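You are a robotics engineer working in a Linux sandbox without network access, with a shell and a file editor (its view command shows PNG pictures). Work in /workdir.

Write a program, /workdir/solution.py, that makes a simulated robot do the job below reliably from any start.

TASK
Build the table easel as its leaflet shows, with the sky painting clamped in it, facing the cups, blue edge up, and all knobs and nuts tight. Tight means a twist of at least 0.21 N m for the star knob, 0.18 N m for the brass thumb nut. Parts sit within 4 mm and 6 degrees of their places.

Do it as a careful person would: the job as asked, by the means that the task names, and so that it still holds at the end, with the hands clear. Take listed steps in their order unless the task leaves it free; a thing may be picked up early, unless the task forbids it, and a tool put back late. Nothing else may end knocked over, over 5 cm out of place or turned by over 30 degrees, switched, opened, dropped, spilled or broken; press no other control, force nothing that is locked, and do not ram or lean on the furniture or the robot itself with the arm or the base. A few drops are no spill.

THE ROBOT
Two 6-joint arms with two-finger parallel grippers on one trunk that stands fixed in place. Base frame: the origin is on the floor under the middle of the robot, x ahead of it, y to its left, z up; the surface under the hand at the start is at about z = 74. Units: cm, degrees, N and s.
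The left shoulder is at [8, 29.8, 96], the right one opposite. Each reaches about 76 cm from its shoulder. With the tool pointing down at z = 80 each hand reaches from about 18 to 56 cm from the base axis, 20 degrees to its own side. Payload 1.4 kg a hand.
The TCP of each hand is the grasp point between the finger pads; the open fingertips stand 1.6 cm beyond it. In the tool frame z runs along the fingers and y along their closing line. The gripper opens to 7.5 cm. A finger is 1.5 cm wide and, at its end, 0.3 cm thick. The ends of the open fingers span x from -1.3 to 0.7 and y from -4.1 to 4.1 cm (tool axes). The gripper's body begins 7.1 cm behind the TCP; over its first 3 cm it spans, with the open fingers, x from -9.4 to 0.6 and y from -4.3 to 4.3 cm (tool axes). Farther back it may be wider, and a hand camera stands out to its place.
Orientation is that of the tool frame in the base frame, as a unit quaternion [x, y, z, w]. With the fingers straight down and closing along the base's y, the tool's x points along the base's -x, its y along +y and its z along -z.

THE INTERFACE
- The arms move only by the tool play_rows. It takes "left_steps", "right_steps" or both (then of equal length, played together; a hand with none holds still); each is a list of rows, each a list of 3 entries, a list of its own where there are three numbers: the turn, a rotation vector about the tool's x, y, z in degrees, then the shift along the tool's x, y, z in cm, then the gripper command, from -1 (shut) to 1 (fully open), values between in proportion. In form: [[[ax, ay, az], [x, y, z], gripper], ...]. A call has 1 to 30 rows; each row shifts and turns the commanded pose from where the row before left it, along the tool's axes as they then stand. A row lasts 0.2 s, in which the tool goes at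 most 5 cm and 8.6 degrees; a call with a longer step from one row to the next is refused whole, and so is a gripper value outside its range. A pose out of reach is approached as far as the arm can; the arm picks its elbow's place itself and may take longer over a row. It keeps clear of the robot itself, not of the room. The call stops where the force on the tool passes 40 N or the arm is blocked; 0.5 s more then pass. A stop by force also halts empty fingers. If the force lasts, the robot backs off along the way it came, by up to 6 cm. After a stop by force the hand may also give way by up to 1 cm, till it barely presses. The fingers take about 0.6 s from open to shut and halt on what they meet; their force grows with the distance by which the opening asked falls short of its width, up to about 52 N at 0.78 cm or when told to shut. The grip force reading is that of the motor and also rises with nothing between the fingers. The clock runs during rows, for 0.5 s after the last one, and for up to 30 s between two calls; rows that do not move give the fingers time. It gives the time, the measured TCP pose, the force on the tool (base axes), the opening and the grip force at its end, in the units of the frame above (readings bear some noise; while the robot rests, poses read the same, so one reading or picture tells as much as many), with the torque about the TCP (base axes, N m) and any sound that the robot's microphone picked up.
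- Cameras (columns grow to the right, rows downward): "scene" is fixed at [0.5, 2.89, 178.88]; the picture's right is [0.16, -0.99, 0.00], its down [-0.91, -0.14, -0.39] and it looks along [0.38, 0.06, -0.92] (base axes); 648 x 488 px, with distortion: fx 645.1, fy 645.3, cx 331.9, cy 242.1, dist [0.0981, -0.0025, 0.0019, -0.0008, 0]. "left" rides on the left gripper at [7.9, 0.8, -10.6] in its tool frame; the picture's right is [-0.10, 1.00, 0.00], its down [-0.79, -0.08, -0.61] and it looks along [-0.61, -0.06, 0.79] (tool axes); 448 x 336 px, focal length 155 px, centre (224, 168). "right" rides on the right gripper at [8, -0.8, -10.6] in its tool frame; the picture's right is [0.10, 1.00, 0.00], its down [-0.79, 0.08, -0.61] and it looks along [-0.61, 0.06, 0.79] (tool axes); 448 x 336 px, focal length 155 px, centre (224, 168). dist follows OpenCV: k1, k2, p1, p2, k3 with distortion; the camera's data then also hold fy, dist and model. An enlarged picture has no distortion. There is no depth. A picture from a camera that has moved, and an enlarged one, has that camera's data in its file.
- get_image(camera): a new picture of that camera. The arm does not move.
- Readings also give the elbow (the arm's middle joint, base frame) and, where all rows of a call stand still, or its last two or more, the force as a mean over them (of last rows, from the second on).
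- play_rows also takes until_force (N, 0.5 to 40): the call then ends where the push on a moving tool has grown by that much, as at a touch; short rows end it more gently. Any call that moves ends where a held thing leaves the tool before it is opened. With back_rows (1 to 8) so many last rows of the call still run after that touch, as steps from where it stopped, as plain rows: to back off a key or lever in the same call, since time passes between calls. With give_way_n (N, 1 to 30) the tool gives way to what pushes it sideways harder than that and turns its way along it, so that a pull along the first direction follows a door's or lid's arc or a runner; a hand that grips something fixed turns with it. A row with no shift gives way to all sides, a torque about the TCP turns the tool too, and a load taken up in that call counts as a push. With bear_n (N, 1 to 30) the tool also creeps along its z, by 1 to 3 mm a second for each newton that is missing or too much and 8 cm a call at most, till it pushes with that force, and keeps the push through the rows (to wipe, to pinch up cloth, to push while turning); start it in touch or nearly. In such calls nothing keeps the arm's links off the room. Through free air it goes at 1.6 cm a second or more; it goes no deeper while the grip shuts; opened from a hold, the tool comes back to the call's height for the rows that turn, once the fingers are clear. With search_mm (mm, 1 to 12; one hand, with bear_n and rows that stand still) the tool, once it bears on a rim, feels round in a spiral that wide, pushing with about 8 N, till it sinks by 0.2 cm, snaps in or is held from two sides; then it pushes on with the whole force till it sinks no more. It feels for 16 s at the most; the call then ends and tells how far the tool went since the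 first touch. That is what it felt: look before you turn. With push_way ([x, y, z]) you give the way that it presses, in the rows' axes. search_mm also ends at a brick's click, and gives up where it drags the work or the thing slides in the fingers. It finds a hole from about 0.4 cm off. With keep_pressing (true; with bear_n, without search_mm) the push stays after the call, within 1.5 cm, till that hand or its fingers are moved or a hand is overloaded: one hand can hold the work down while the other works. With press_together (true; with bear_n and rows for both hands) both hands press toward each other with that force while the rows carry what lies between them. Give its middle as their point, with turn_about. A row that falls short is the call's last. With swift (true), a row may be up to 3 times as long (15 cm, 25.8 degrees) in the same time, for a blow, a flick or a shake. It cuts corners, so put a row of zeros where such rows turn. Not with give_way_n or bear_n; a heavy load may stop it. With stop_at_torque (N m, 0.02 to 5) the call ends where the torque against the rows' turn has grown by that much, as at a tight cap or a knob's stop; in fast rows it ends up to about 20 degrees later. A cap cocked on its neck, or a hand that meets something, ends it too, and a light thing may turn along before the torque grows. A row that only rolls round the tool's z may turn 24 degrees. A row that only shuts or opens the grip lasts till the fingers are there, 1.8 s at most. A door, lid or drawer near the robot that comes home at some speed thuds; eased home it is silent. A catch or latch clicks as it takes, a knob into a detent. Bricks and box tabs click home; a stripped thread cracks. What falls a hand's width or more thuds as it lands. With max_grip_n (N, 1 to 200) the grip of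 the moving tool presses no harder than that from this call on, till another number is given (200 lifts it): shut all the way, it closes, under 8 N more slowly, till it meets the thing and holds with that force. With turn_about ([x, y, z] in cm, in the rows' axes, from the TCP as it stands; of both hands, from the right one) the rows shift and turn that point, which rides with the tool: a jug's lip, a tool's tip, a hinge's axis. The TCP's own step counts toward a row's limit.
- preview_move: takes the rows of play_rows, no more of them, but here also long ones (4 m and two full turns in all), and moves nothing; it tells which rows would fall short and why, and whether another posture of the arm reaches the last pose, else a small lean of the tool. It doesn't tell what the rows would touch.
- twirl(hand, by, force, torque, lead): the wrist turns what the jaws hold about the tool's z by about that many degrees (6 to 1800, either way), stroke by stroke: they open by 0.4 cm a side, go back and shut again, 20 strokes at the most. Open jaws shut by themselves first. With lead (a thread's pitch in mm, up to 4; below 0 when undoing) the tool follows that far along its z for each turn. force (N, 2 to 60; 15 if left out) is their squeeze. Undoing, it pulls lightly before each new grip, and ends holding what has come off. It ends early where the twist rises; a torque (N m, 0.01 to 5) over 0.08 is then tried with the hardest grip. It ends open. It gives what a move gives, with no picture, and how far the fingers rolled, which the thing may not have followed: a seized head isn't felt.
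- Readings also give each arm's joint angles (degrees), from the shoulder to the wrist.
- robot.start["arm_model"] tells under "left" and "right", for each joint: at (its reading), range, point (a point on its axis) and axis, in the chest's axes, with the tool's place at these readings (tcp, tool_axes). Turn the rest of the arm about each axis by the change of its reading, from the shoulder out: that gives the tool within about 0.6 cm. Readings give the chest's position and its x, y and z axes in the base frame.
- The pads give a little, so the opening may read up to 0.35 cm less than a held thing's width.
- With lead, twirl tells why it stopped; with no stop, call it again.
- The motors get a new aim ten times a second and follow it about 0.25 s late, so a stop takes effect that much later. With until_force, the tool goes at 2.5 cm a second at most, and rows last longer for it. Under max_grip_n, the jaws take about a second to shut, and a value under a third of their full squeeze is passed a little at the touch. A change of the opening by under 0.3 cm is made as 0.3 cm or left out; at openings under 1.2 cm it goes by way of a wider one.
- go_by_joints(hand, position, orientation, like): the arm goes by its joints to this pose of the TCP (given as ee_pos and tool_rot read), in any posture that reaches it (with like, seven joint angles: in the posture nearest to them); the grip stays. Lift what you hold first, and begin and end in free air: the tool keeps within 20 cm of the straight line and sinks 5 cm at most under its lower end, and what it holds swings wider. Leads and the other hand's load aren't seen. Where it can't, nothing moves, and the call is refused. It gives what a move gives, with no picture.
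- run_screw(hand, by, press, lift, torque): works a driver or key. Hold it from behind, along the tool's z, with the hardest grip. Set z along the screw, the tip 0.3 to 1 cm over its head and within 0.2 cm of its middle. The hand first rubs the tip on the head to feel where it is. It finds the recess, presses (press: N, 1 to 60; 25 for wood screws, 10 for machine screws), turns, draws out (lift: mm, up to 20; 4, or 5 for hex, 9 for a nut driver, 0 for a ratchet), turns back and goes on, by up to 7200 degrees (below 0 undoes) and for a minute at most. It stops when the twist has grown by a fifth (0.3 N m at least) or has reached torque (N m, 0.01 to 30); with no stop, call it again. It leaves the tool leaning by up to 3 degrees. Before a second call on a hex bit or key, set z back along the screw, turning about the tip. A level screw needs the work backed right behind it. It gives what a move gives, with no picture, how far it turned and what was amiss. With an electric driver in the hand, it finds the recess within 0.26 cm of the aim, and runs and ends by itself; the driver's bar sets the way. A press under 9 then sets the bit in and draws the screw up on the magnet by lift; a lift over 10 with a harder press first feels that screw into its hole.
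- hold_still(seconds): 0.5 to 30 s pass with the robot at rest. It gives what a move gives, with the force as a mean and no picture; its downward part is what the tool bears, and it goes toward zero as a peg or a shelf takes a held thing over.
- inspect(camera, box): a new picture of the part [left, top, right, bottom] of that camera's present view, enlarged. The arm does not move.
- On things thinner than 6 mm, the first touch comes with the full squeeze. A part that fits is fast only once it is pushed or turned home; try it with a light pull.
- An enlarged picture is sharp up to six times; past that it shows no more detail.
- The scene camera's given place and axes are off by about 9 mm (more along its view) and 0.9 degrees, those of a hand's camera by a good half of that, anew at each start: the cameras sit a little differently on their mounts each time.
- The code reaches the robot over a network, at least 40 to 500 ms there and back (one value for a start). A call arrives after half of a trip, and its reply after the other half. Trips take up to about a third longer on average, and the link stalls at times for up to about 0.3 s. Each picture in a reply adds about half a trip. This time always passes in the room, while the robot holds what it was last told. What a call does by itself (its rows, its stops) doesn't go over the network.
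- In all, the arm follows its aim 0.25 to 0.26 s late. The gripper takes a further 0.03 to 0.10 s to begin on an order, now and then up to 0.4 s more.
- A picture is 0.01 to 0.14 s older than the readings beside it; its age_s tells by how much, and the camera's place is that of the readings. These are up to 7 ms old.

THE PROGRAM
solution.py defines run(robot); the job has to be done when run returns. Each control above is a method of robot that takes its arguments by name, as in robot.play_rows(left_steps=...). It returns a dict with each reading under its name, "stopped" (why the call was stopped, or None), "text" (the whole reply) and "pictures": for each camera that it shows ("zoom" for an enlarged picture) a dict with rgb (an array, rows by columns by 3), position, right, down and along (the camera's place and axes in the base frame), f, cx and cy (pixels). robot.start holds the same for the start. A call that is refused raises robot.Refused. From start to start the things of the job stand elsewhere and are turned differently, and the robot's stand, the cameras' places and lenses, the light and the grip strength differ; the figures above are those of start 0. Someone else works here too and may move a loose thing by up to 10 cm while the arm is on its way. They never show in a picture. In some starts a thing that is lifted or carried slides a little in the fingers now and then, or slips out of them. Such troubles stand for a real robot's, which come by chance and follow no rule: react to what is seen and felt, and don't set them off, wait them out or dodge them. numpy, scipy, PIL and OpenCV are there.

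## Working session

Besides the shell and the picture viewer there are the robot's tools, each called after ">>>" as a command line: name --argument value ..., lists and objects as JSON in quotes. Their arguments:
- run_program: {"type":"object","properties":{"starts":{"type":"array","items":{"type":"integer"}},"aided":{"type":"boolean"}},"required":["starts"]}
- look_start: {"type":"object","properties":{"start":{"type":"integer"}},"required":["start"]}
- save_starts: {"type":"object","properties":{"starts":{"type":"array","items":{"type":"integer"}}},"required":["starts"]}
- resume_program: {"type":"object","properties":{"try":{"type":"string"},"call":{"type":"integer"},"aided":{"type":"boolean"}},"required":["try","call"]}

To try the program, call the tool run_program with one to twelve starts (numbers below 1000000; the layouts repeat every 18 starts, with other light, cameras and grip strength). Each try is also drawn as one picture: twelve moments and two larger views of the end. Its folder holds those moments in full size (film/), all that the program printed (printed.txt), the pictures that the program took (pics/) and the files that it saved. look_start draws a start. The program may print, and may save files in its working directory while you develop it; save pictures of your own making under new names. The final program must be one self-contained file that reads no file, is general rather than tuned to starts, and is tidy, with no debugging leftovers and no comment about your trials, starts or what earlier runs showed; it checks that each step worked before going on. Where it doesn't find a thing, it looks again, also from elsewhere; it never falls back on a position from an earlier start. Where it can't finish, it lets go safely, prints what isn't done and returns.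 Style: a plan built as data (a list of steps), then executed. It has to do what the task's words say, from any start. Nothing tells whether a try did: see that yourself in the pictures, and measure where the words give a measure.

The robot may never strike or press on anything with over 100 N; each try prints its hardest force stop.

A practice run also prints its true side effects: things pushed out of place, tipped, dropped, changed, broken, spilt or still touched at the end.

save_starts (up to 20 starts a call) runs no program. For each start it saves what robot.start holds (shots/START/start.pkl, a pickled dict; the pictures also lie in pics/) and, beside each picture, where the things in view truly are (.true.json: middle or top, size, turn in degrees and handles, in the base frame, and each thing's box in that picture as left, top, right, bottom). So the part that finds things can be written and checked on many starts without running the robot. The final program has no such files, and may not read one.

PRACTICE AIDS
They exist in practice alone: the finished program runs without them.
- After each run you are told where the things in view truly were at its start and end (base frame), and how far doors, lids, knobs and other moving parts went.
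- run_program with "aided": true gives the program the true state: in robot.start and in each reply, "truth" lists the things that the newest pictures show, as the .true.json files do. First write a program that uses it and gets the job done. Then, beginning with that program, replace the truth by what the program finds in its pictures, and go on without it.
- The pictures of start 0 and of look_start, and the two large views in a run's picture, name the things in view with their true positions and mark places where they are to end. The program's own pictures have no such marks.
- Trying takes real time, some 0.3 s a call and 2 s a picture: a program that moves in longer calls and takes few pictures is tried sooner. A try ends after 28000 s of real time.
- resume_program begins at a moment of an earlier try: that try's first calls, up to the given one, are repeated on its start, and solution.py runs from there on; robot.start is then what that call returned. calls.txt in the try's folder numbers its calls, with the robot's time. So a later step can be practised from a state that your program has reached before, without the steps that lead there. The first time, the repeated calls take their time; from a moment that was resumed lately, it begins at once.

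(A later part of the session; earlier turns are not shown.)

```bash
cd /workdir && cat src/l_build.py
```

```text
# ---------------------------------------------------------------- putting the easel together

# A seat: the part's pose in the base's axes, the way out, how far out the part first meets its mate, how far it is
# pushed at the first try, how far out it stays till it is screwed down, and the uprights that it hangs on.
Seat = collections.namedtuple("Seat", "kind pose way depth bite rest posts")
FOOT = BOARD + BEAM - SOCKET
PEG_Z = FOOT + CROSS_HOLE
LEDGE_Z = PEG_Z + 0.7
CANVAS_Z = LEDGE_Z + LEDGE
CLAMP_Z = CANVAS_Z + 12.3
RAIL_Z = FOOT + POST_TOP
TIP_Z = FOOT + POST_TIP
SEATS = {"foot beam": Seat("beam", shift(0, STUD_Y, BOARD), Z, STUD_TOP - BOARD, 0.8, 0, ()),
         "ledge": Seat("ledge", shift(0, STUD_Y - LEDGE_Y, LEDGE_Z), Z, TIP_Z - LEDGE_Z, 3.6, 0, (-1, 1)),
         "painting": Seat("painting", shift(0, STUD_Y - 1.85, CANVAS_Z), Z, 1.8, 0.8, 0, (-1, 1)),
         "top clamp": Seat("clamp", shift(0, STUD_Y - CLAMP_Y, CLAMP_Z), Z, TIP_Z - CLAMP_Z, 4.0, 0, (-1, 1)),
         "head rail": Seat("rail", shift(0, STUD_Y, RAIL_Z), Z, TIP_Z - RAIL_Z, 0.8, 0, (-1, 1))}
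for hand, sign in (("left", -1), ("right", 1)):
    SEATS |= {hand + " knob": Seat("knob", shift(sign * STUD_X, STUD_Y, BOARD + BEAM), Z, STUD_TOP - BOARD - BEAM, 0.95, 0.75, ()),
              hand + " upright": Seat("upright", shift(sign * POST_X, STUD_Y, FOOT), Z, SOCKET, 0.8, 0, ()),
              hand + " peg": Seat("peg", shift(sign * POST_X, STUD_Y + PEG_SHANK - 0.9, PEG_Z) @ turn(X, 90), -Y, PEG_SHANK, 0.8, 0, (sign,)),
              hand + " nut": Seat("nut", shift(sign * POST_X, STUD_Y, RAIL_Z + 1.2), Z, TIP_Z - RAIL_Z - 1.2, 0.6, 0.6, (sign,)),
              hand + " cup": Seat("cup", shift(sign * WELL_X, WELL_Y, BOARD - WELL_DEPTH), Z, WELL_DEPTH, 0.8, 0, ())}
TRIALS = np.array([(0, 0), (0, 0)] + [(r * math.cos(a), r * math.sin(a)) for r, first in ((0.11, 0), (0.2, 30))
                                      for a in np.radians(first + np.array([270, 90, 330, 150, 210, 30]))])
MOUTH = {"knob": 3.0, "nut": 2.5, "peg": 2.5, "upright": 3.0, "cup": 3.5}
WIGGLES = {"peg": (0.25, 0.15, 0), "upright": (0.05, 0.05, 1.5)}
SINKS = {"upright": 2.0}
WATCHED = ("upright", "peg", "cup")
PRESS = {"ledge": [(x, -2.3, 3.97) for x in (0, -3, 3)], "clamp": [(0, CLAMP_Y, 2.3)], "cup": [apply(T, (2.1, 0, 3.4)) for T in ROUND[::2]]}
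HOPELESS = 80.0
SWAYING = ("upright", "peg", "ledge", "painting", "clamp", "rail", "nut")


def way_in(seat, base):
    """The offsets through which a part comes to its seat."""
    return np.array([shift(*(base[:3, :3] @ seat.way * out)) for out in np.linspace(seat.depth + 1.2, seat.rest, 3 + int(seat.depth / 5))])


class Builder(Carrier):
    """Sets the parts into their seats."""

    def __init__(self, robot):
        super().__init__(robot)
        self.posts, self.seated = {}, {}

    def site(self, seat, out=0.0):
        """Where the seat's part belongs when it is this far out of its seat, going by how the uprights truly stand."""
        T = shift(*(seat.way * out)) @ seat.pose
        height = min(T[2, 3] - FOOT, POST_TIP)
        posts = [(k, self.posts[k]) for k in seat.posts if k in self.posts]
        if posts:
            off = np.array([apply(post.local, (0, 0, height)) - (k * POST_X, STUD_Y, FOOT + height) for k, post in posts])
            yaw = math.degrees((off[1, 1] - off[0, 1]) / (2 * POST_X)) if len(off) == 2 else wrap(heading(posts[0][1].local), 180)
            T = shift(*off.mean(0)) @ turn(Z, yaw, (np.mean(seat.posts) * POST_X, STUD_Y, 0)) @ T
        return self.base.T @ T

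    def out_of(self, seat, part):
        return float((inv(self.base.T)[:3, :3] @ (part.T - self.site(seat))[:3, 3]) @ seat.way)

    def puts(self, seat, obstacles):
        return options(self.arms, seat.kind, self.site(seat), way_in(seat, self.base.T), obstacles)

    def jolt(self, size=1.0):
        """The easel may have slid, and its uprights swayed with all that they bear, under a touch."""
        self.doubt.widen(self.base, size * LYING * (1.5, 0.4, 0.4))
        sway, size = {}, min(size, 1)
        for thing in self.seated.values():
            if thing.kind in SWAYING:
                height, post = thing.local[2, 3] - FOOT, thing.kind == "upright"
                sway[thing] = size * math.radians(0.7) * np.array([(1, 0), (0, post), (0, 0), (0, height), (-height, 0), (0, 0)])
                own = play((0.5, 0.5, 0.3)) * (0.3 if "top clamp" in self.seated else 1) if post else play((0.6, 0.3, 0.2), 0.03)
                self.doubt.widen(thing, size * own)
        self.doubt.widen_together(sway)

    # -- making room

    def fitting(self, seats):
        """For each seat, the tool poses of each grasp (in the base's axes) with which the hand has room on the easel."""
        ghosts, fits = [ghost(thing.kind, inv(self.base.T) @ thing.T) for thing in self.things if self.base in thing.chain()], []
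        for seat in seats:
            handling, fit = HANDLING[seat.kind], {}
            for held in handling.grasps:
                points, pad = self.arms[0].outline(held.opening)
                runs = way_in(seat, np.eye(4)) @ seat.pose @ handling.turns[:, None] @ held.pose
                fit[held] = runs[[clearance(np.vstack([apply(T, points) for T in run]), ghosts, np.tile(pad, len(run)), -0.6) > 0
                                  for run in runs]][:, [0, -1]]
            fits.append({held: runs for held, runs in fit.items() if len(runs)})
            ghosts.append(ghost(seat.kind, seat.pose))
        return fits

    def plan_place(self, seats):
        """The pick and put that stand the easel best for the work that is left, and the loose parts in the way there."""
        parts = {kind: iter(self.loose(kind)) for kind in HANDLING}
        parts = [next(parts[seat.kind]) for seat in seats]
        picks = [self.picks(part, parts + self.fixtures) for part in parts]
        here, holds = self.base.T, self.picks(self.base, self.fixed_things())
        spots = np.array([on_table(x, y, yaw) for x in range(32, 45, 2) for y in range(-8, 27, 2) for yaw in range(-130, -49, 10)])
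        spots = np.r_[[here], spots[self.free_spots(self.base, spots, self.fixtures, 1.5)]]
        crowd = np.array([~self.free_spots(self.base, spots, [part], 1.5) for part in parts]).T & (np.arange(len(spots)) > 0)[:, None]
        moves = 5 + crowd @ [RELAY[part.kind] + 30 * (not found) for part, found in zip(parts, picks)]
        totals = moves + 2 * np.min([np.full(len(spots), np.inf)] + [ease(*key, "base", spots, LIFT)[:, 0] for key in holds], 0)
        totals[0] = moves[0] = 0
        far = 1.5 * np.maximum(0, spots[:, 0, 3] - 41)
        totals, moves = totals + far, moves + far

        def fetching(seat, key, found, ghosts=()):
            free = key in found and (not ghosts or found[key].room(ghosts) > 0.5)
            handed_over = seat.kind in ("ledge", "upright") and not any(arm is key[0] for arm, _ in found)
            return key[1].cost + min(found[key].cost if free else math.inf, RELAY[seat.kind] + 20 * handed_over)

        for seat, found, fit in zip(seats, picks, self.fitting(seats)):
            totals += np.min([np.full(len(spots), HOPELESS)] + [fetching(seat, (arm, held), found) + strain(arm, spots[:, None, None] @ runs).min(1)
                                                                for arm in self.arms for held, runs in fit.items()], 0)
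        best = (math.inf, (None, None), [])
        for _ in range(25):
            k = totals.argmin()
            if totals[k] > best[0] - 3:
                break
            blockers = list(itertools.compress(parts, crowd[k]))
            others = [part for part in parts if part not in blockers]
            cost, *move = best_pair(holds, options(self.arms, "base", spots[k], LIFT, others + self.fixtures)) if k else (0, None, None)
            cost += moves[k]
            ghosts = [ghost(thing.kind, spots[k] @ inv(here) @ thing.T) for thing in self.things if self.base in thing.chain()]
            each = []
            for seat, part, found in zip(seats, parts, picks):
                if cost < best[0]:
                    others = [other for other in others if other is not part]
                    puts = options(self.arms, seat.kind, spots[k] @ seat.pose, way_in(seat, spots[k]), others + ghosts + self.fixtures)
                    each.append(min([HOPELESS] + [put.cost + fetching(seat, key, found, ghosts) for key, put in puts.items()]))
                    cost += each[-1]
                    ghosts.append(ghost(seat.kind, spots[k] @ seat.pose))
            note("place", fmt(spots[k]), round(totals[k], 1), round(cost, 1), np.round(each, 1), [part.kind for part in blockers])
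            if cost < best[0] and all(self.plan_stow(part, move, spots[k])[0] for part in blockers):
                best = (cost, move, blockers)
            totals[np.r_[k == 0, np.abs(spots[1:] - spots[k])[:, :2].max(1) @ (10, 0, 0, 1) < 3]] = np.inf
        return best[1:]

    def gather(self):
        """Bring the parts that lie under the stand or too far off to where a hand can take them."""
        for part in self.parts:
            for _ in range(8):
                if part.parent is None and not self.picks(part, self.fixtures):
                    self.free_up(part)

    def face_easel(self, names):
        """Stand the easel where the hands can get at these seats."""
        move, blockers = self.plan_place([SEATS[name] for name in names])
        for part in blockers:
            pick, put = self.plan_stow(part, move, move[1].pose)
            if pick is None:
                raise Trouble("the %s can't be moved out of the easel's way" % part.kind)
            self.shift_part(part, pick, put)
        if move[0]:
            self.shift_part(self.base, *move)

    def lay_ready(self, names):
        """Lay out afresh those parts that could not go straight from where they lie into these seats."""
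        parts, ghosts, used, spared = {kind: iter(self.loose(kind)) for kind in HANDLING}, [], [], []
        for seat in (SEATS[name] for name in names):
            part = next(parts[seat.kind])
            then = self.fixed_things(used + [part]) + ghosts
            puts = self.puts(seat, then)
            direct = best_pair(self.picks(part, then), puts)[0]
            if direct > RELAY[seat.kind]:
                cost, pick, put = self.plan_relay(part, puts, self.fixed_things(), then, spared)
                note("relay", seat.kind, round(direct, 1), round(cost, 1))
                if cost + RELAY[seat.kind] - 2 < direct:
                    self.shift_part(part, pick, put)
            spared += [option for option in best_pair(self.picks(part, then), puts)[1:] if option]
            ghosts.append(ghost(seat.kind, self.site(seat)))
            used.append(part)

    def fetch(self, seat):
        """Take hold of a part in a way that will serve at the seat; returns the hold that it is to have there."""
        for _ in range(6):
            parts = [arm.load for arm in self.arms if arm.load] or self.loose(seat.kind)
            now, puts = self.fixed_things(), {part: self.puts(seat, self.fixed_things([part])) for part in parts}
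            cost, pick, put, part = min((best_pair(self.picks(part, now), puts[part]) + (part,) for part in parts), key=lambda item: item[0])
            if pick:
                note("choose", seat.kind, round(cost, 1), pick.arm.side, HANDLING[seat.kind].grasps.index(pick.grasp))
                self.pick(part, pick)
                return put
            _, pick, put, part = min((self.plan_relay(part, puts[part], now, now) + (part,) for part in parts), key=lambda item: item[0])
            if pick:
                self.shift_part(part, pick, put)
            elif puts[part] and not self.picks(part, now):
                self.free_up(part)
            elif not self.make_way(part, lambda others: best_pair(self.picks(part, others), self.puts(seat, others))[1:], None):
                break
        raise Trouble("no hand can bring the %s to its seat" % seat.kind)

    # -- fitting

    def insert(self, arm, seat, spin):
        """Bring the held part to its seat, find the way in and push it on till it may be let go."""
        part, wiggle = arm.load, WIGGLES.get(seat.kind)

        def goal(out):
            return self.site(seat, out) @ shift(*trial) @ spin

        def look(jolt=0.0):
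            self.jolt(jolt)
            self.doubt.widen(part, jolt * play((0, 6 if seat.kind == "cup" else 1, 0), 0.02))
            mouth = box_corners(*both(MOUTH.get(seat.kind, 4.0), self.site(seat, seat.depth)[:3, 3]))
            near = seat.kind in MOUTH and self.other(arm).watching
            self.look(arm, mouth if seat.kind in MOUTH else None, self.base, afar=mouth if near else np.r_[mouth, reach_of(part, 1.5)])
            note("seen", round(self.out_of(seat, part), 2), fmt(inv(goal(0)) @ part.T), fmt(self.base.T))
            return self.out_of(seat, part)

        def enter():
            self.close_in(arm, lambda: goal(seat.depth + 0.35) @ inv(part.local), look, 0.1)
            self.feed(arm, goal, seat.depth + 0.35, inside, *((26, wiggle) if wiggle else (10 + int(3 * seat.bite),)))
            note("entry", trial, inside, self.out_of(seat, part), fmt(inv(goal(0)) @ part.T))
            return look(1.0) < max(inside, seat.rest) + (0.45 if wiggle else 0.3)

        def back_out(far):
            far = max(0, seat.depth + far - self.out_of(seat, part))
            self.glide(arm, shift(*(self.base.T[:3, :3] @ seat.way * far)) @ arm.tool.T, 0.6)

        trial, inside = TRIALS[0], seat.depth - seat.bite
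        # A foot that is held up slides away from the shoulder, so it is set down a little short of its socket.
        short = 0.14 * (seat.kind == "upright") * unit(apply(inv(self.site(seat)), shoulder(arm.side))[:2])
        self.travel(arm, goal(seat.depth + 1.2) @ inv(part.local))
        if seat.kind in WATCHED:
            self.watch(arm, self.site(seat, seat.depth)[:3, 3])
        look(0.3)
        try:
            if gap_between(part.T, goal(seat.depth + 1.2))[0] > 0.6:
                self.close_in(arm, lambda: goal(seat.depth + 1.2) @ inv(part.local), look, 0.3, 1)
            for trial in TRIALS + short:
                if enter():
                    break
                back_out(0.6)
                if not self.other(arm).watching:
                    self.watch(arm, self.site(seat, seat.depth)[:3, 3])
            else:
                raise Trouble("the %s does not go in" % part.kind)
        except Trouble:
            if arm.load:
                back_out(1.5)
            raise
        trial, out, stalls = TRIALS[0], self.out_of(seat, part), 0
        seen, last = out, SINKS.get(seat.kind, seat.rest)
        while out > last + 0.2 and stalls < (8 if seat.kind == "peg" else 3):
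            stop = out - 1.3 if out > last + 1.6 else last - 0.2
            self.feed(arm, goal, out, stop, *((24, np.multiply(0.7, wiggle)) if wiggle else (8,)))
            note("down", round(stop, 2), fmt(inv(goal(0)) @ part.T))
            stalled = self.out_of(seat, part) > max(stop, last) + 0.45
            out, stalls = stop, stalls + (stalled or stop < last)
            if stalled or stop < last or stop < seen - 5 or seat.kind == "peg":
                out = seen = look(0.5)
                if stop < last and out < last + {"peg": 0.2, "clamp": 0.95, "upright": 0.5}.get(seat.kind, 0.35):
                    break

    def mount(self, name):
        """Fetch a part and leave it in the named seat."""
        seat = SEATS[name]
        if name not in self.seated:
            put = self.fetch(seat)
            arm, part = put.arm, put.arm.load
            spin = min(HANDLING[seat.kind].turns, key=lambda T: gap_between(self.site(seat) @ T, put.pose)[1])
            self.insert(arm, seat, spin)
            if seat.kind == "upright":
                self.release(arm, self.base, self.site(seat) @ spin, play(1, 0.03))
                self.posts[np.sign(seat.pose[0, 3])] = part
            else:
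                tilts = (4, 4, 0) if seat.kind == "cup" else (1.2, 0.5, 0.5)
                self.release(arm, self.base, self.site(seat, self.out_of(seat, part)) @ spin, play(tilts, (0.08, 0.08, 0.2)))
            self.jolt(0.5)
            self.seated[name] = part
            self.withdraw(arm)
            views = self.look(arm, close_up(part), self.base, afar=reach_of(part, 3))
            note("seated", name, fmt(inv(self.site(seat) @ spin) @ part.T), self.confirmed(views, part), truths(self, seat.kind))
            if seat.kind == "upright" and not self.bottomed(arm, part):
                self.poke(part, [(0, 0, POST_TIP)], Z, 0.15)
        self.snug(seat, self.seated[name])

    def bottomed(self, arm, post):
        """Whether an upright's cross hole shows where it is when the foot stands on the socket's bottom."""
        hole = Body("hole", CROSS_RINGS, np.eye(4), post)
        share = self.supports([self.shoot(arm, reach_of(hole, 2))], [hole])[hole]
        note("hole", share)
        return share[0] > 0.35

    def poke(self, part, points, side, far):
        """Push a part on the easel at one of these points from the given side of the base; returns the arm that did it."""
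        normal = self.base.T[:3, :3] @ side
        touch = best_touch(self.arms, apply(part.T, points), normal, [-far * normal], self.fixed_things([part]), part)
        if touch is None:
            raise Trouble("no finger can get at the %s" % part.kind)
        self.touch(part, touch, normal, [-far * normal])
        return touch.arm

    def snug(self, seat, part):
        """See that a part which has been let go sits at the bottom of its seat, and coax it there if it doesn't."""
        points = np.array(PRESS.get(seat.kind, [(0, 0, part.shape.corners[:, 2].max())]))
        for trial in range(6):
            proud = (apply(inv(self.site(seat, seat.rest)) @ part.T, points) - points)[:, 2]
            if proud.max() < 0.27:
                return
            if seat.kind == "clamp" and trial % 3 != 2:
                arm = self.poke(self.seated["painting"], [(x, -0.9, z) for z in (9.5, 8) for x in (0, -4, 4)], -Y, 0.9 + 0.15 * trial)
            else:
                arm = self.poke(part, points[proud > 0.8 * proud.max()], seat.way, proud.max() + 0.15)
            self.doubt.widen(part, np.c_[0.3 * np.r_[0, 0, 0, seat.way], play((4, 4, 0)) * (seat.kind == "cup")])
            self.jolt()
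            self.look(arm, close_up(part), self.base)
            note("snug", round(self.out_of(seat, part), 2), truths(self, seat.kind))
        raise Trouble("the %s does not sit in its place" % part.kind)

    # -- screwing down

    def best_stroke(self, seat, part):
        """The arm, grasp and range of turn that serve best for turning a knob or nut on its stud."""
        best, obstacles, angles = (0, None), self.fixed_things([part]), np.arange(0, 360, 10)
        for arm, held in itertools.product(self.arms, HANDLING[part.kind].grasps):
            tools = np.array([[self.site(seat, out) @ turn(Z, angle) @ held.pose for out in (seat.rest + 2.2, 0.1)] for angle in angles])
            free = np.isfinite(strain(arm, tools))
            for k in np.flatnonzero(free):
                qs = np.array([arm.joints_for(T, 1) for T in tools[k]])
                free[k] = np.all(slack(qs) > (2, 7)) and arm.room(qs, held.opening, obstacles) > 0.1
            for first in range(len(angles)):
                n = len(list(itertools.takewhile(bool, np.roll(free, -first))))
                span = min(10 * (n - 1), 170)
                worth = span / (1 + 0.15 * held.cost) + n / 10
                if span >= 30 and worth > best[0]:
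                    middle = angles[first] + 5 * (n - 1)
                    best = (worth, (arm, held, middle + span / 2, middle - span / 2))
        if best[1] is None:
            raise Trouble("no hand can turn the %s" % part.kind)
        return best[1]

    def swing(self, arm, seat, G, outs, angles, degrees, **options):
        """Swing the tool, which is at G in a part's axes, about the seat's stud; tells whether it was stopped."""
        steps = np.linspace(0, 1, 2 + int(abs(angles[1] - angles[0]) / 10))
        aims = [self.reading_for(arm, self.site(seat, np.interp(s, (0, 0.15, 1), outs)) @ turn(Z, np.interp(s, (0, 1), angles)) @ G)
                for s in steps]
        return self.play(arm, paced([arm.aim] + aims, 3.0, degrees), swift=degrees > 8, **options)

    def tighten(self, name):
        """Screw a knob or nut down, stroke by stroke, till the twist has stopped the hand twice running."""
        seat, part = SEATS[name], self.seated[name]
        arm, held, start, end = self.best_stroke(seat, part)
        note("stroke", arm.side, fmt(held.pose), start, end)

        def ready(up=0.0):
            return self.site(seat, self.out_of(seat, part) + up) @ turn(Z, start) @ held.pose

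        self.spread(arm, held.opening)
        self.travel(arm, ready(2.0))
        self.look(arm, reach_of(part, 2), self.base)
        self.close_in(arm, ready, lambda: self.look(arm, reach_of(part, 3), self.base, False), 0.15, 1)
        stops, turned = 0, 0.0
        for _ in range(int(3600 / (start - end)) + 6):
            out, before = self.out_of(seat, part), heading(self.base.T)
            near = out < 0.2 or turned > 1650
            self.clasp(arm, part, held)
            press, drop = (0.3 if near else 0.0), (start - end) / 3200
            stopped = self.swing(arm, seat, held.pose, (out, out - press, out - press - drop), (start, end),
                                 3.0 if stops else 5.0 if near else 13.0, stop_at_torque=TWIST[seat.kind] + 0.1 * (not near))
            reached = end + wrap(heading(inv(self.site(seat)) @ part.T) - end - 120) + 120
            turned += start - reached
            out = max(0.0, out - (start - reached) / 3200)
            self.release(arm, self.base, self.site(seat, out), play(0, (0.02, 0.02, 0.06)))
            self.jolt(0.4)
            self.swing(arm, seat, held.pose, (out, out, out), (reached, start), 18.0)
            self.look(arm, reach_of(part, 3), self.base, False)
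            dragged = wrap(before - heading(self.base.T))
            note("turned", round(turned), round(start - reached), "out %.2f" % self.out_of(seat, part), "dragged %.1f" % dragged,
                 stopped and stopped[:70], fmt(inv(ready()) @ arm.tool.T), fmt(self.base.T))
            low = self.out_of(seat, part) < 0.25
            if low and (dragged > 5 or stopped and stops and start - reached < 35):
                note("tight", name, truths(self, seat.kind))
                return self.withdraw(arm)
            stops = stops + 1 if stopped and low else 0
            if gap_between(arm.tool.T, ready())[0] > 0.15:
                self.settle(arm, ready(), close=0.15)
        self.withdraw(arm)
        raise Trouble("the %s does not get tight" % name)

    # -- ending

    def stand_clear(self):
        for arm in self.arms:
            self.park(arm)


TWIST = {"knob": 0.27, "nut": 0.25}
```

```bash
cd /workdir && cat src/g_find.py src/c_parts.py dbg.py wrap.py
```

```text
# ---------------------------------------------------------------- finding things in pictures

# Tints are the logarithms of red / green, blue / green and green, less those of the mat: the usual ones and their spread.
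MAT = [((0, 0, 0), (0.035, 0.05, 0.8))]
PALE_WOOD = [((0.28, -0.12, 0.05), (0.07, 0.1, 0.35))]
DARK_WOOD = [((0.32, -0.06, -0.5), (0.1, 0.1, 0.4))]
BRASS = [((0.3, -0.65, -0.3), (0.12, 0.25, 0.5)), ((0.12, -0.1, 0.35), (0.06, 0.2, 0.15))]
BLACK = [((0.11, 0.11, -0.75), (0.06, 0.07, 0.4))]
STEEL = [((0.105, 0.1, -0.1), (0.04, 0.05, 0.8))]
WHITE = [((0.12, 0.11, 0.25), (0.05, 0.07, 0.3)), ((0.14, 0.09, 0.5), (0.08, 0.1, 0.2))]
Face = collections.namedtuple("Face", "tint height length width holes")
FACES = {"base": Face(PALE_WOOD, BOARD, 25, 14.5, [(x, STUD_Y, BOARD + 0.4) for x in both(STUD_X)]),
         "beam": Face(DARK_WOOD, BEAM, 24, 4, []),
         "ledge": Face(PALE_WOOD, LEDGE, 21, 5.6, [(x, LEDGE_Y + 0.3, LEDGE) for x in both(POST_X)]),
         "clamp": Face(DARK_WOOD, 2.3, 15, 5.8, [(x, CLAMP_Y + 0.3, 2.3) for x in both(POST_X)]),
         "upright": Face(PALE_WOOD, 1.8, 1.8, 23.6, [(0, -0.9, CROSS_HOLE)]),
         "rail": Face(PALE_WOOD, 1.2, 13.6, 2.4, []),
         "painting": Face(WHITE, 13.8, 18, 1.8, []),
         "cup": Face(STEEL, 3.0, 4.2, 4.2, []),
         "knob": Face(BLACK, 1.4, 3, 3, []),
         "nut": Face(BRASS, 1.4, 2.6, 2.6, []),
         "peg": Face(STEEL, 4.7, 1.3, 1.3, [])}
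REST = {kind: np.eye(4) for kind in FACES} | {"upright": shift(0, -11.8, 0.9) @ turn(X, -90)}
HOLDER = 0.8
CELL = 0.4
AREA = np.stack(np.meshgrid(np.arange(10, 80, CELL), np.arange(-50, 62, CELL), indexing="ij"), -1)


def likeness(tints, usual):
    return np.max([np.exp(-0.5 * np.square((tints - np.float32(mean)) / np.float32(spread)).sum(-1)) for mean, spread in usual], 0)


class Sight(View):
    """A view that is kept for later, with its camera and the robot fixed as they stood."""

    def __init__(self, view, robot):
        self.__dict__.update(view.__dict__, camera=Body("camera", None, view.camera.T), charts={})
        self.robot = [body if body.shape is STAND else Body("robot", body.shape, body.T) for body in robot
                      if body.kind != "lens" or body.parent is not view.camera.parent]
        self.blind = self.cover(self.robot)
        levels = np.log(cv2.GaussianBlur(self.rgb, (0, 0), 0.8).astype(np.float32) + 6)
        self.tints = np.dstack([levels[..., 0] - levels[..., 1], levels[..., 2] - levels[..., 1], levels[..., 1]])
        green = self.tints[::3, ::3][(self.tints[::3, ::3] * (1, 1, -1) < (-0.05, -0.01, -4.3)).all(-1)]
        self.tints -= np.median(green, 0) if len(green) > 200 else np.float32((-0.12, -0.1, 5.2))
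        self.mat = likeness(self.tints, MAT)

    def cover(self, bodies):
        """The pixels in which these bodies hide the table, and a rim round them."""
        U = np.stack(np.meshgrid(*(np.arange(2, n, 4) for n in self.size)), -1)
        hidden = self.hidden(self.ground(U, TABLE).reshape(-1, 3), bodies).reshape(U.shape[:2])
        return cv2.resize(cv2.dilate(hidden.astype(np.uint8), np.ones((3, 3))), tuple(self.size), interpolation=cv2.INTER_NEAREST) > 0

    def sample(self, image, P):
        """What an image of this view has at the points, and how sharply it shows them: not at all where it doesn't."""
        Q = apply(inv(self.camera.T), P)
        U = self.project(Q)
        u, v = np.moveaxis(np.clip(U + 0.5, 0, self.size - 1).astype(int), -1, 0)
        sharp = np.minimum(self.f[0] * Q[..., 2] / (Q * Q).sum(-1), 4.5) ** 2
        return image[v, u], sharp * (self.inside(U, 1) & (Q[..., 2] > 2) & ~self.blind[v, u])


def mean_over(sights, images, P, unseen):
    total, weight = unseen, 1.0
    for sight, image in zip(sights, images):
        values, sharp = sight.sample(image, P)
        total, weight = total + values * sharp, weight + sharp
    return total / weight


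def level(z, grid=AREA):
    return np.dstack([grid, np.full(grid.shape[:2], TABLE + z)])


def candidates(kind, sights, others):
    """Poses on the table at which a patch of the right size and tint lies, the likeliest first, with their scores."""
    face = FACES[kind]
    chart = mean_over(sights, [likeness(sight.tints, face.tint) for sight in sights], level(face.height), 0.25)
    if others:
        taken = distances(level(1.0).reshape(-1, 3), others) < 0.2
        chart[taken.reshape(chart.shape)] = 0.0
    mats = [sight.mat for sight in sights]
    chart *= 1 - mean_over(sights, mats, level(face.height), 0.2)
    if face.length == face.width:
        chart -= np.maximum(*(cv2.morphologyEx(chart, cv2.MORPH_OPEN, np.ones(strip)) for strip in ((1, 25), (25, 1))))
    bare = mean_over(sights, mats, level(0), 0.2).astype(np.float32)
    n = math.ceil(math.hypot(face.length, face.width) / 2 / CELL) + 8
    offsets = np.stack(np.meshgrid(*[np.arange(-n, n + 1) * CELL] * 2, indexing="ij"), -1)
    yaws = [0] if face.length == face.width else range(0, 180, 3)
    scores = []
    for yaw in yaws:
        off = np.abs(offsets @ turn(Z, yaw)[:2, :2])
        out = np.linalg.norm(off, axis=2) - face.width / 2 if len(yaws) == 1 else (off - (face.length / 2, face.width / 2)).max(2)
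        inner, rim = np.clip(0.5 - out / CELL, 0, 1), np.clip(1.5 - np.abs(out - 0.8) / CELL, 0, 1)
        round_about = (np.abs(out - 1.8) < 1.2).astype(float)
        contrast = cv2.filter2D(chart.astype(np.float32), -1, inner / inner.sum() - 0.8 * rim / rim.sum())
        scores.append(contrast * np.minimum(1, cv2.filter2D(bare, -1, round_about / round_about.sum()) / 0.35))
    best, way = np.max(scores, 0), np.argmax(scores, 0)
    peaks = np.argwhere((best == cv2.dilate(best, np.ones((7, 7)))) & (best > 0.1))
    peaks = sorted(map(tuple, peaks), key=lambda peak: -best[peak])
    return [(best[peak], on_table(*AREA[peak], yaws[way[peak]])) for peak in peaks]


def blueness(sights, T):
    """How much bluer a painting at T is in front near its top than near its foot."""
    P = apply(T, [(x, -0.9, z) for z in (11.5, 3.5) for x in (-6, -3, 0, 3, 6)])
    facing = [sight for sight in sights if apply(inv(T), sight.camera.T[:3, 3])[1] < -4]
    blue = mean_over(facing, [sight.tints[..., 1] for sight in facing], P, np.zeros(len(P)))
    return float(np.median(blue[:5]) - np.median(blue[5:]))


def try_at(body, riders, T, sights, others, rng):
    """Fit the body, with what rides on it, to the sights that show it best, beginning at T. Returns its support."""
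    body.local = T
    P = apply(T, body.shape.cloud(3.0))
    best = sorted(((sight.sample(sight.blind, P)[1].mean(), k) for k, sight in enumerate(sights)), reverse=True)[:5]
    shown = [sights[k] for sharp, k in best if sharp > 0.2]
    wide = np.clip(np.ptp(body.shape.corners, axis=0).max() / 12, 0.4, 1.2)
    alone = len({tuple(sight.camera.T[:3, 3]) for sight in sights}) == 1
    fit(shown, [body] + riders, {body: play((2 * alone, 2 * alone, 2), (wide, wide, alone))}, others + riders, rng=rng)
    each = np.array([(0, 0)] + [sight.support(part, others + riders + [body]) for sight in shown for part in [body] + riders])
    rest = shift(z=body.perch) @ REST[body.kind]
    found = body.local @ inv(rest)
    body.local = on_table(*(T @ inv(rest) if alone else found)[:2, 3], heading(found)) @ rest
    return each[:, 0] @ each[:, 1] / (each[:, 1].sum() + 10)


def find(body, riders, sights, others, rng, near=None):
    """Search the sights for the body and leave it at its likeliest place. Returns how good a find that is."""
    found = candidates(body.kind, sights, others)
    found = [(score, T) for score, T in found if near is None or gap_between(near, T)[0] < 26][:20]
    best, face = (0.0, body.local), FACES[body.kind]
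    for score, T in found:
        if 0.85 + score / 3 < best[0]:
            break
        for yaw in (0, 180) if face.holes or body.kind == "painting" else (0,):
            merit = try_at(body, riders, T @ turn(Z, yaw) @ shift(z=body.perch) @ REST[body.kind], sights, others, rng) + score / 3
            if face.holes and not riders:
                tints = [sight.sample(sight.tints, apply(body.T, face.holes)) for sight in sights]
                merit -= 0.15 * sum(likeness(tint, face.tint) @ sharp for tint, sharp in tints) / (1 + sum(sharp.sum() for _, sharp in tints))
            if body.kind == "painting":
                merit += np.clip(blueness(sights, body.T), -0.3, 0.3) - 0.3
            if clearance(apply(body.T, body.shape.cloud(1.0)), others, floor=0) < -0.4:
                merit = 0.0
            note("try", body.kind, round(float(score), 2), round(float(merit), 2), fmt(body.T))
            best = max(best, (merit, body.local), key=lambda item: item[0])
    body.local = best[1]
    return best[0]


def opened(mask, size):
    """The mask without what is narrower than the size."""
    return binary_opening(mask, np.ones((size, size)))


class Clutter:
    """All on the table that is neither mat nor a known thing, as high as the sights leave room for; what is narrow is low."""

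    GRID = np.stack(np.meshgrid(np.arange(10.0, 95), np.arange(-70.0, 66), indexing="ij"), -1)
    TOP = 28

    def __init__(self, sights, things):
        mats = [cv2.erode((sight.mat > 0.3).astype(np.uint8), np.ones((2, 2))) for sight in sights]
        strange = [(mat == 0) & ~sight.cover(things) for sight, mat in zip(sights, mats)]
        clear = np.array([mean_over(sights, mats, level(z + 0.4, self.GRID), 0.0) > 0.12 for z in range(self.TOP)])
        known = distances(level(1.0, self.GRID).reshape(-1, 3), things).reshape(clear[0].shape) < 1.2
        bare = opened(mean_over(sights, mats, level(0, self.GRID), 0.0) + known > 0.4, 3).astype(np.uint8)
        patch = max(cv2.findContours(bare, cv2.RETR_EXTERNAL, cv2.CHAIN_APPROX_SIMPLE)[0], key=cv2.contourArea)
        self.table = cv2.fillConvexPoly(np.zeros_like(bare), cv2.convexHull(patch), 1)
        odd = opened((mean_over(sights, strange, level(0.4, self.GRID), 0.0) > 0.5) & ~clear[0] & ~known & (cv2.erode(self.table, None) > 0), 2)
        filled = odd & ~np.maximum.accumulate(clear, 0)
        filled[5:] &= cv2.dilate(opened(odd, 7).astype(np.uint8), np.ones((7, 7))) > 0
        self.filled = np.moveaxis(filled, 0, -1)
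        self.room = distance_transform_edt(~np.pad(self.filled, ((0, 0), (0, 0), (0, 5)))) - 0.7
        self.corners = box_corners(np.r_[self.GRID[0, 0], TABLE], np.r_[self.GRID[-1, -1], TABLE + self.TOP])

    def distance(self, P):
        return map_coordinates(self.room, (P - self.corners[0] - (0, 0, 0.4)).T, order=1, mode="nearest")

    def bears(self, P):
        """Whether the table lies under the points."""
        return map_coordinates(self.table, (P - self.corners[0]).T[:2], order=0) > 0


# Each part's origin is the middle of its underside, x runs along it and its front is -y.
BOARD, BEAM, SOCKET = 2.0, 3.6, 3.6
STUD_X, STUD_Y, STUD_TOP = 10.0, 3.75, 7.0
POST_X, POST_TOP, POST_TIP, CROSS_HOLE = 5.0, 23.8, 26.2, 5.2
PEG_SHANK, PEG_LENGTH = 2.6, 4.9
WELL_X, WELL_Y, WELL_DEPTH = 7.0, -4.0, 1.0
LEDGE, LEDGE_Y, CLAMP_Y = 2.2, 1.1, 1.0


def part_shapes():
    base = Shape().block(both(12.5), both(7.25), (0.05, BOARD - 0.03))
    beam = Shape().block(both(12), both(2), (0, BEAM))
    ledge = Shape().bar(both(10.5), [(2.8, 0), (2.8, LEDGE), (-1.8, LEDGE), (-1.8, 3.97), (-2.8, 3.97), (-2.8, 0)])
    ledge.box(both(10.5), both(2.8), (0, LEDGE)).box(both(10.5), (-2.8, -1.8), (0, 3.97))
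    clamp = Shape().bar(both(7.5), [(2.9, 0), (2.9, 2.3), (-2.9, 2.3), (-2.9, 0), (-2.25, 0), (-2.25, 0.7), (2.25, 0.7), (2.25, 0)])
    clamp.box(both(7.5), both(2.9), (0.7, 2.3)).box(both(7.5), (-2.9, -2.25), (0, 0.7)).box(both(7.5), (2.25, 2.9), (0, 0.7))
    rail = Shape().block(both(6.8), both(1.2), (0, 1.2))
    post = Shape().block(both(0.9), both(0.9), (0.23, 22.9)).frame(both(0.6), both(0.6), POST_TOP).frame(both(0.76), both(0.76), 0)
    for taper in (((0.9, 0.23), (0.76, 0)), ((0.9, 22.9), (0.6, POST_TOP))):
        post.solid([(a * w, b * w, z) for a in (-1, 1) for b in (-1, 1) for w, z in taper])
    post.barrel(0, 0, (POST_TOP, POST_TIP - 0.1), 0.3).ring((0, 0, POST_TIP - 0.1), 0.28)
    for k in (-1, 1):
        base.barrel(k * STUD_X, STUD_Y, (BOARD, STUD_TOP - 0.15), 0.39).ring((k * STUD_X, STUD_Y, STUD_TOP - 0.15), 0.37)
        base.ring((k * WELL_X, WELL_Y, BOARD - 0.03), 2.12)
        beam.ring((k * STUD_X, 0, BEAM), 0.5).frame(both(0.93, k * POST_X), both(0.93), BEAM)
        ledge.frame(both(0.93, k * POST_X), both(0.93, LEDGE_Y), LEDGE)
        clamp.frame(both(0.93, k * POST_X), both(0.93, CLAMP_Y), 2.3)
        rail.ring((k * POST_X, 0, 1.2), 0.56)
        post.ring((0, k * 0.9, CROSS_HOLE), 0.41, X, Z)
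        for j in (-1, 1):
            post.line((k * 0.9, j * 0.9, 22.9), (k * 0.6, j * 0.6, POST_TOP))
    peg = Shape().barrel(0, 0, (0, 0.25), 0.27, 0.39).barrel(0, 0, (0.25, PEG_SHANK), 0.39).ring((0, 0, 0.01), 0.27)
    peg.barrel(0, 0, (PEG_SHANK, PEG_LENGTH - 0.05), 0.7).ring((0, 0, PEG_SHANK), 0.7).ring((0, 0, PEG_LENGTH - 0.04), 0.66)
    cup = Shape().barrel(0, 0, (0, 3.3), 2.04, 2.07).ring((0, 0, 3.36), 2.17).ring((0, 0, 0.03), 2.04)
    nut = Shape().barrel(0, 0, (0.6, 1.4), 1.28).barrel(0, 0, (0, 0.6), 0.73)
    nut.ring((0, 0, 0.6), 1.28).ring((0, 0, 1.4), 1.28).ring((0, 0, 1.5), 0.31)
    knob = Shape().barrel(0, 0, (0.48, 1.45), 1.5).barrel(0, 0, (0, 0.48), 0.8)
    knob.ring((0, 0, 0.48), 1.5).ring((0, 0, 1.5), 1.47).ring((0, 0, 1.5), 0.4)
    painting = Shape().block(both(8.97), both(0.89), (0, 12.97))
    return {"base": base, "beam": beam, "knob": knob, "upright": post, "peg": peg, "ledge": ledge,
            "painting": painting, "clamp": clamp, "rail": rail, "nut": nut, "cup": cup}


SHAPES = part_shapes()
CROSS_RINGS = Shape().ring((0, -0.9, CROSS_HOLE), 0.41, X, Z).ring((0, 0.9, CROSS_HOLE), 0.41, X, Z)
CROSS_RINGS.box(both(0.4), both(0.4), both(0.4, CROSS_HOLE))


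def finger_shape(way):
    """One finger in the tool's axes, its pad at y = 0."""
    def piece(*corners):
        return shape.solid([(x, way * y, z) for x, ys, z in corners for y in ys])

    shape = Shape()
    shape.line(*[(x, way * y, z) for x, y, z in ((0.74, 2.28, -5.0), (0.72, 0.75, -1.29), (0.7, 0.27, 1.46), (0.62, 0.04, 1.55),
                                                 (-0.34, 0, 1.36), (-1.59, 0.01, 0.08), (-4.66, 0.21, -3.3))])
    piece((0.7, (0, 0.28), 1.55), (-0.35, (0, 0.25), 1.4), (0.72, (0, 0.75), -1.3), (-2.85, (0.1, 0.6), -1.3))
    piece((0.72, (0, 0.75), -1.3), (-2.85, (0.1, 0.6), -1.3), (0.74, (0.2, 2.2), -4.6), (-6.2, (0.2, 2.0), -4.6))
    piece((0.75, (0.2, 2.7), -4.6), (-9.5, (0.2, 2.7), -4.6), (0.75, (-0.5, 2.7), -7.1), (-9.5, (-0.5, 2.7), -7.1))
    return shape


def hand_shape():
    hand = Shape().box((-9.4, 0.75), both(4.3), (-9.0, -5.7)).box((-9.4, -6.8), both(1.7), (-11.6, -9.0))
    return hand.cylinder(-HAND[0], 0, (-19.5, -9.0), (3.1, 3.1), 10)


def lens_shape(mount):
    """The hand's camera and its boom, in the tool's axes."""
    cube = apply(mount, list(itertools.product(both(1.3), both(1.3), (-2.8, -0.3))))
    return Shape().solid(cube).solid([apply(mount, (0, 0, -1.6)) * (k, k, 1) + (0, y, z) for k in (0, 1)
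                                      for y in both(0.7) for z in both(0.7)])


FINGERS = {way: finger_shape(way) for way in (-1, 1)}
HAND_SHAPE = hand_shape()
LIMBS = [Shape().cylinder(0, 0, (-14, 4.5), (5, 5), 8),
         Shape().box(both(3), both(3.2), (0, 20)).box(both(3.8), both(4.2), (18, 30.2)),
         Shape().box((-3.5, 6), both(4.2), (-3.5, 9.5)).box((5, 24.5), both(3), (3, 9)),
         Shape().box((-3, 6), both(3.8), (-3.2, 3.2)).box((3, 10.3), both(3.2), (-10.6, -2)),
         Shape().box(both(3.2), both(3.2), (-3, 3))]
FRONT = 16.25
STAND = Shape().box((-14, FRONT), both(43.3), (79.5, 85.8)).cylinder(-4.4, 0.6, (83, 150), (4.5, 4.5), 8)
STAND.line((FRONT, -43, 79.5), (FRONT, 43, 79.5)).line((8, -43.3, 85.8), (FRONT, -43.3, 85.8), (FRONT, 43.3, 85.8), (8, 43.3, 85.8))
import pickle, time as _time, traceback
_LOG = open("log.txt", "w"); _N = [0]; _T0 = _time.time(); _NOW = [0]
np.set_printoptions(precision=2, suppress=True, linewidth=200)
def say(*a):
    print("%4.0f #%d" % (_NOW[0], _C[0]), *a, file=_LOG, flush=True)
def _draw(view, bodies, screens):
    im = view.rgb.copy()
    for b in bodies:
        P, D = view.visible(b, screens)
        if len(P) == 0: continue
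        U, N, _, Q = view.normals(b.T, P, D); o, w = view.edges_near(U, N, 2)
        for u, oo, ww in zip(U, o, w):
            cv2.circle(im, (int(u[0] * 16), int(u[1] * 16)), 10, (0, 255, 255) if ww > 0 and abs(oo) < 1 else (255, 0, 0), -1, cv2.LINE_AA, 4)
    return im
def note(what, *a):
    if what == "play":
        side, n, options, r = a; _NOW[0] = r["time"]
        extra = " | ".join(l for l in r["text"].split("\n") if l and not l.startswith(("time", "left_", "right_", "chest", "truth", "left joints", "right joints")))[:300]
        say("  play", side[0], n, options or "", np.array(r[side + "_ee_pos"]), "F", r[side + "_wrist_force"], "M", r[side + "_torque"], "gap", r[side + "_finger_gap"], extra)
    elif what == "study":
        views, shares, shop = a; _N[0] += 1
        say("  study", _N[0], " ".join("%s %.2f/%d" % (b.kind, s, n) for b, (s, n) in shares.items()))
        scr = shop.screens(); ims = [_draw(v, list(shares), scr) for v in views]
        h = max(i.shape[0] for i in ims)
        cv2.imwrite("v%03d.jpg" % _N[0], np.hstack([np.pad(i, ((0, h - len(i)), (0, 0), (0, 0))) for i in ims])[..., ::-1])
    elif what != "try":
        say(what, *a)
NAMES = {'easel base': 'base', 'foot beam': 'beam', 'star knob': 'knob', 'easel upright': 'upright', 'ledge peg': 'peg', 'canvas ledge': 'ledge', 'sky painting': 'painting', 'top clamp': 'clamp', 'head rail': 'rail', 'brass thumb nut': 'nut', 'dipper cup': 'cup'}
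def truth_pose(t):
    T = on_table(t['centre'][0], t['centre'][1], t['yaw'])
    if t['name'] == 'easel upright': T = T @ shift(0, -13.1, .9) @ turn(X, -90)
    if t['name'] == 'sky painting': T = T @ shift(z=.8)
    return T
def fmt(T):
    return "%s %s" % (T[:3, 3].round(2), np.degrees(log3(T[:3, :3])).round(1))
class Rec:
    """logs replies so that a run can be replayed offline"""
    def __init__(self, robot):
        self.robot, self.start, self.Refused = robot, robot.start, robot.Refused
        self.f = open("replies.pkl", "wb"); self.save("start", {}, robot.start)
    def save(self, name, k, r):
        r = dict(r); r["pictures"] = {c: dict(p, rgb=cv2.imencode(".png", p["rgb"])[1]) for c, p in (r.get("pictures") or {}).items()}
        pickle.dump((name, k, r), self.f); self.f.flush()
    def __getattr__(self, name):
        def call(**k):
            r = getattr(self.robot, name)(**k); self.save(name, k, r); _C[0] += 1; return r
        return call
_C = [0]
import sys, types, os
def _expose():
    m = sys.modules.setdefault(__name__, types.ModuleType(__name__)); m.__dict__.update(globals())
class _P(pickle.Pickler):
    def persistent_id(self, o):
        if isinstance(o, Shape):
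            return next((k for k, s in SHAPES.items() if s is o), None)
        return "robot" if isinstance(o, Rec) else None
    def reducer_override(self, o):
        if isinstance(o, type) and globals().get(o.__name__) is o: return (eval, ("__import__('builtins')._G[%r]" % o.__name__,))
        return NotImplemented
RESUME = None; UPTO = 99
def checkpoint(w, k, step):
    if RESUME and k < RESUME[1] or k > UPTO: return False
    _P(open("state_%s.pkl" % k, "wb")).dump((_C[0], w)); say("STEP", k, *step[:1], step[1] if len(step) > 1 and isinstance(step[1], str) else "", "cpu %.0f real %.0f" % (_time.process_time(), _time.time() - _T0))
    return True
def begin(robot):
    return restore(robot, "/workdir/runs/%s/state_%d.pkl" % RESUME) if RESUME else Builder(Rec(robot))
def restore(robot, path):
    import builtins; builtins._G = globals()
    rec = Rec(robot)
    class U(pickle.Unpickler):
        def persistent_load(self, k): return rec if k == "robot" else SHAPES[k]
    _C[0], w = U(open(path, "rb")).load()
    return w
def truths(w, kind):
    return [(t["centre"], t["yaw"], t["tilt"]) for t in w.reply.get("truth", []) if NAMES.get(t["name"]) in (kind, "base")]
_run = run
def run(robot):
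    try: _run(robot)
    except Exception: say(traceback.format_exc()); print(traceback.format_exc()[-400:])
    say("END cpu %.0f real %.0f" % (_time.process_time(), _time.time() - _T0))
```

```bash
cd /workdir && ls runs | tail -8 && grep -n -B12 -A6 "left the tool" runs/038_start79/log.txt | cut -c1-330 | head -70
```

```text
037_start57
037_start61
037_start65
037_start72
038_start75
038_start79
038_start83
038_start90
195- 256 #80   play r 28  [44.02 -5.92 92.01] F [-5.1, -2.6, -2.0] M [0.0, -0.01, -0.04] gap 3.42 
196- 256 #81   study 90 base 0.87/119 ledge 0.73/15 clamp 0.94/175 upright 0.62/24 upright 0.86/42 rail 0.93/147 painting 0.77/192 knob 0.89/54 beam 0.90/30 knob 0.91/35 nut 0.80/40 peg 0.70/23 peg 0.77/22 robot 0.82/49 robot 1.00/50
197- 260 #82   play r 14  [44.09 -5.69 89.41] F [-2.2, -1.9, -0.5] M [0.02, -0.01, -0.02] gap 3.42 
198- 263 #83   play r 10  [43.74 -5.9  89.62] F [2.8, 0.9, -0.3] M [0.01, 0.04, 0.03] gap 3.42 
199- 263 #84   study 91 base 0.86/112 ledge 0.76/17 clamp 0.96/180 upright 0.55/20 upright 0.76/37 rail 0.91/147 painting 0.92/208 knob 0.91/56 beam 0.95/20 knob 0.80/35 nut 0.81/42 peg 0.82/22 peg 0.83/23 robot 0.96/49 robot 0.98/50
200- 263 #84 align [ 0.2   0.11 -0.08] [-0.3  0.   0.2]
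201- 266 #85   play r 10  [43.79 -5.88 89.52] F [2.6, 1.2, 0.5] M [-0.03, 0.0, -0.03] gap 3.42 
202- 269 #86   play r 10  [43.85 -5.55 89.74] F [1.3, 0.5, 1.9] M [-0.05, 0.03, -0.01] gap 3.42 
203- 272 #87   play r 10  [43.87 -5.75 89.57] F [1.6, 0.6, 0.3] M [-0.01, 0.02, 0.02] gap 3.42 
204- 276 #88   play r 15  [43.9  -5.51 87.49] F [2.0, 1.1, 1.0] M [0.03, -0.03, 0.02] gap 3.42 
205- 279 #89   play r 10  [43.91 -5.78 87.47] F [-0.8, 0.0, 0.8] M [0.02, 0.02, 0.05] gap 3.42 
206- 280 #90   play r 1 {'max_grip_n': 30} [43.86 -5.81 87.41] F [1.0, 0.3, 2.1] M [-0.05, 0.01, 0.0] gap 1.77 
207: 283 #91   play r 7  [43.89 -5.75 91.61] F [-2.3, -1.5, -1.4] M [-0.01, -0.01, -0.02] gap 0.1 stopped in row 7 (right hand): the held thing left the tool; the commanded pose is now the measured one
208- 283 #91 TROUBLE gather the painting is not where it was
209- 289 #92   play r 28  [  6.6  -60.44 107.42] F [-0.3, -2.7, 2.4] M [-0.02, -0.04, 0.0] gap 0.1 
210- 289 #98   study 92 base 0.93/1292 ledge 0.80/425 clamp 0.96/830 upright 0.97/455 upright 0.99/807 rail 0.96/155 painting 0.89/1013 cup 0.77/192 cup 0.81/163 knob 0.73/134 nut 0.70/164 beam 0.96/795 knob 0.80/128 nut 0.70/175 peg 0.78/93 peg 0.72/75
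211- 289 #98 again painting 1.16 [44.4 -6.  74. ] [ -0.   -0.  -91.3] [44.64 -5.94 74.01] [ -0.1   0.2 -91. ]
212- 289 #98 shift painting right 6 [ 48. -15.  74.] [  -0.   -0. -165.]
213- 323 #99   play r 1  [  6.61 -60.37 107.41] F [0.3, -0.5, 0.2] M [-0.04, -0.03, 0.02] gap 3.4 
214- 329 #100   play r 27  [43.76 -6.2  91.46] F [-4.9, -2.2, -1.1] M [0.01, -0.03, 0.03] gap 3.4 
215- 329 #101   study 93 base 0.88/114 ledge 0.73/15 clamp 0.95/175 upright 0.58/24 upright 0.80/41 rail 0.95/151 painting 0.93/143 knob 0.91/53 beam 0.93/28 knob 0.89/35 nut 0.90/40 peg 0.78/23 peg 0.80/20 robot 0.96/49 robot 0.98/50
216- 334 #102   play r 14  [43.95 -6.03 89.  ] F [2.2, 1.4, -0.3] M [-0.01, 0.01, -0.04] gap 3.4 
217- 336 #103   play r 10  [43.67 -5.65 88.91] F [1.0, 0.6, 0.6] M [0.01, 0.05, 0.04] gap 3.4 
218- 336 #104   study 94 base 0.91/112 ledge 0.78/18 clamp 0.93/188 upright 0.63/19 upright 0.68/37 rail 0.97/143 painting 0.66/206 knob 0.83/58 beam 0.91/22 knob 0.86/37 nut 0.84/43 peg 0.74/19 peg 0.81/21 robot 0.96/49 robot 1.00/50
219- 336 #104 align [ 0.01  0.08 -0.05] [-0.1 -0.3 -0. ]
220- 341 #105   play r 15  [43.87 -5.57 86.85] F [1.1, 0.0, 1.5] M [-0.01, 0.01, -0.03] gap 3.4 
221- 344 #106   play r 10  [43.68 -5.68 86.44] F [3.2, 2.3, -0.3] M [0.01, 0.07, 0.01] gap 3.4 
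222- 346 #107   play r 10  [43.76 -5.51 86.77] F [-2.5, -2.4, 0.6] M [0.02, -0.02, -0.01] gap 3.4 
223- 348 #108   play r 1 {'max_grip_n': 30} [43.72 -5.56 86.66] F [-2.5, -1.7, -0.3] M [0.05, 0.0, -0.01] gap 1.77 
224: 351 #109   play r 7  [43.67 -5.67 90.84] F [-1.2, 0.4, -1.0] M [0.01, 0.0, -0.02] gap 0.0 stopped in row 7 (right hand): the held thing left the tool; the commanded pose is now the measured one
225- 351 #109 TROUBLE gather the painting is not where it was
226- 357 #110   play r 28  [  6.77 -60.49 107.65] F [-0.5, -3.2, 2.4] M [-0.01, -0.01, 0.04] gap 0.0 
227- 357 #116   study 95 base 0.92/1292 ledge 0.80/425 clamp 0.96/830 upright 0.96/455 upright 0.99/808 rail 0.96/155 painting 0.88/1012 cup 0.78/192 cup 0.81/163 knob 0.73/134 nut 0.66/164 beam 0.96/804 knob 0.80/128 nut 0.70/175 peg 0.78/93 peg 0.72/75
228- 357 #116 again painting 1.16 [44.4 -6.  74. ] [ -0.   -0.  -91.2] [44.39 -5.84 74.01] [  0.1   0.1 -91.1]
229- 357 #116 shift painting right 6 [ 48. -15.  74.] [  -0.   -0. -165.]
230- 391 #117   play r 1  [  6.69 -60.42 107.64] F [0.0, -1.5, 2.1] M [0.01, 0.0, 0.02] gap 3.4 
```

```bash
cd /workdir && grep -h -i "left the tool\|thud\|slid" runs/0[12]*/log.txt runs/03*/log.txt | cut -c1-260 | sed 's/.*gap//' | sort | uniq -c | sort -rn | head -20; grep -l "left the tool" runs/*/log.txt
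```

```text
      1  7.5 heard: thud, thud
      1  5.54 heard: thud
      1  0.1 stopped in row 7 (right hand): the held thing left the tool; the commanded pose is now the measured one
      1  0.0 stops so far: 3, the hardest at 64 N | stopped in row 4 (left hand): the held thing left the tool; the commanded pose is now the measured one
      1  0.0 stopped in row 7 (right hand): the held thing left the tool; the commanded pose is now the measured one
runs/034_start54/log.txt
runs/038_start79/log.txt
```

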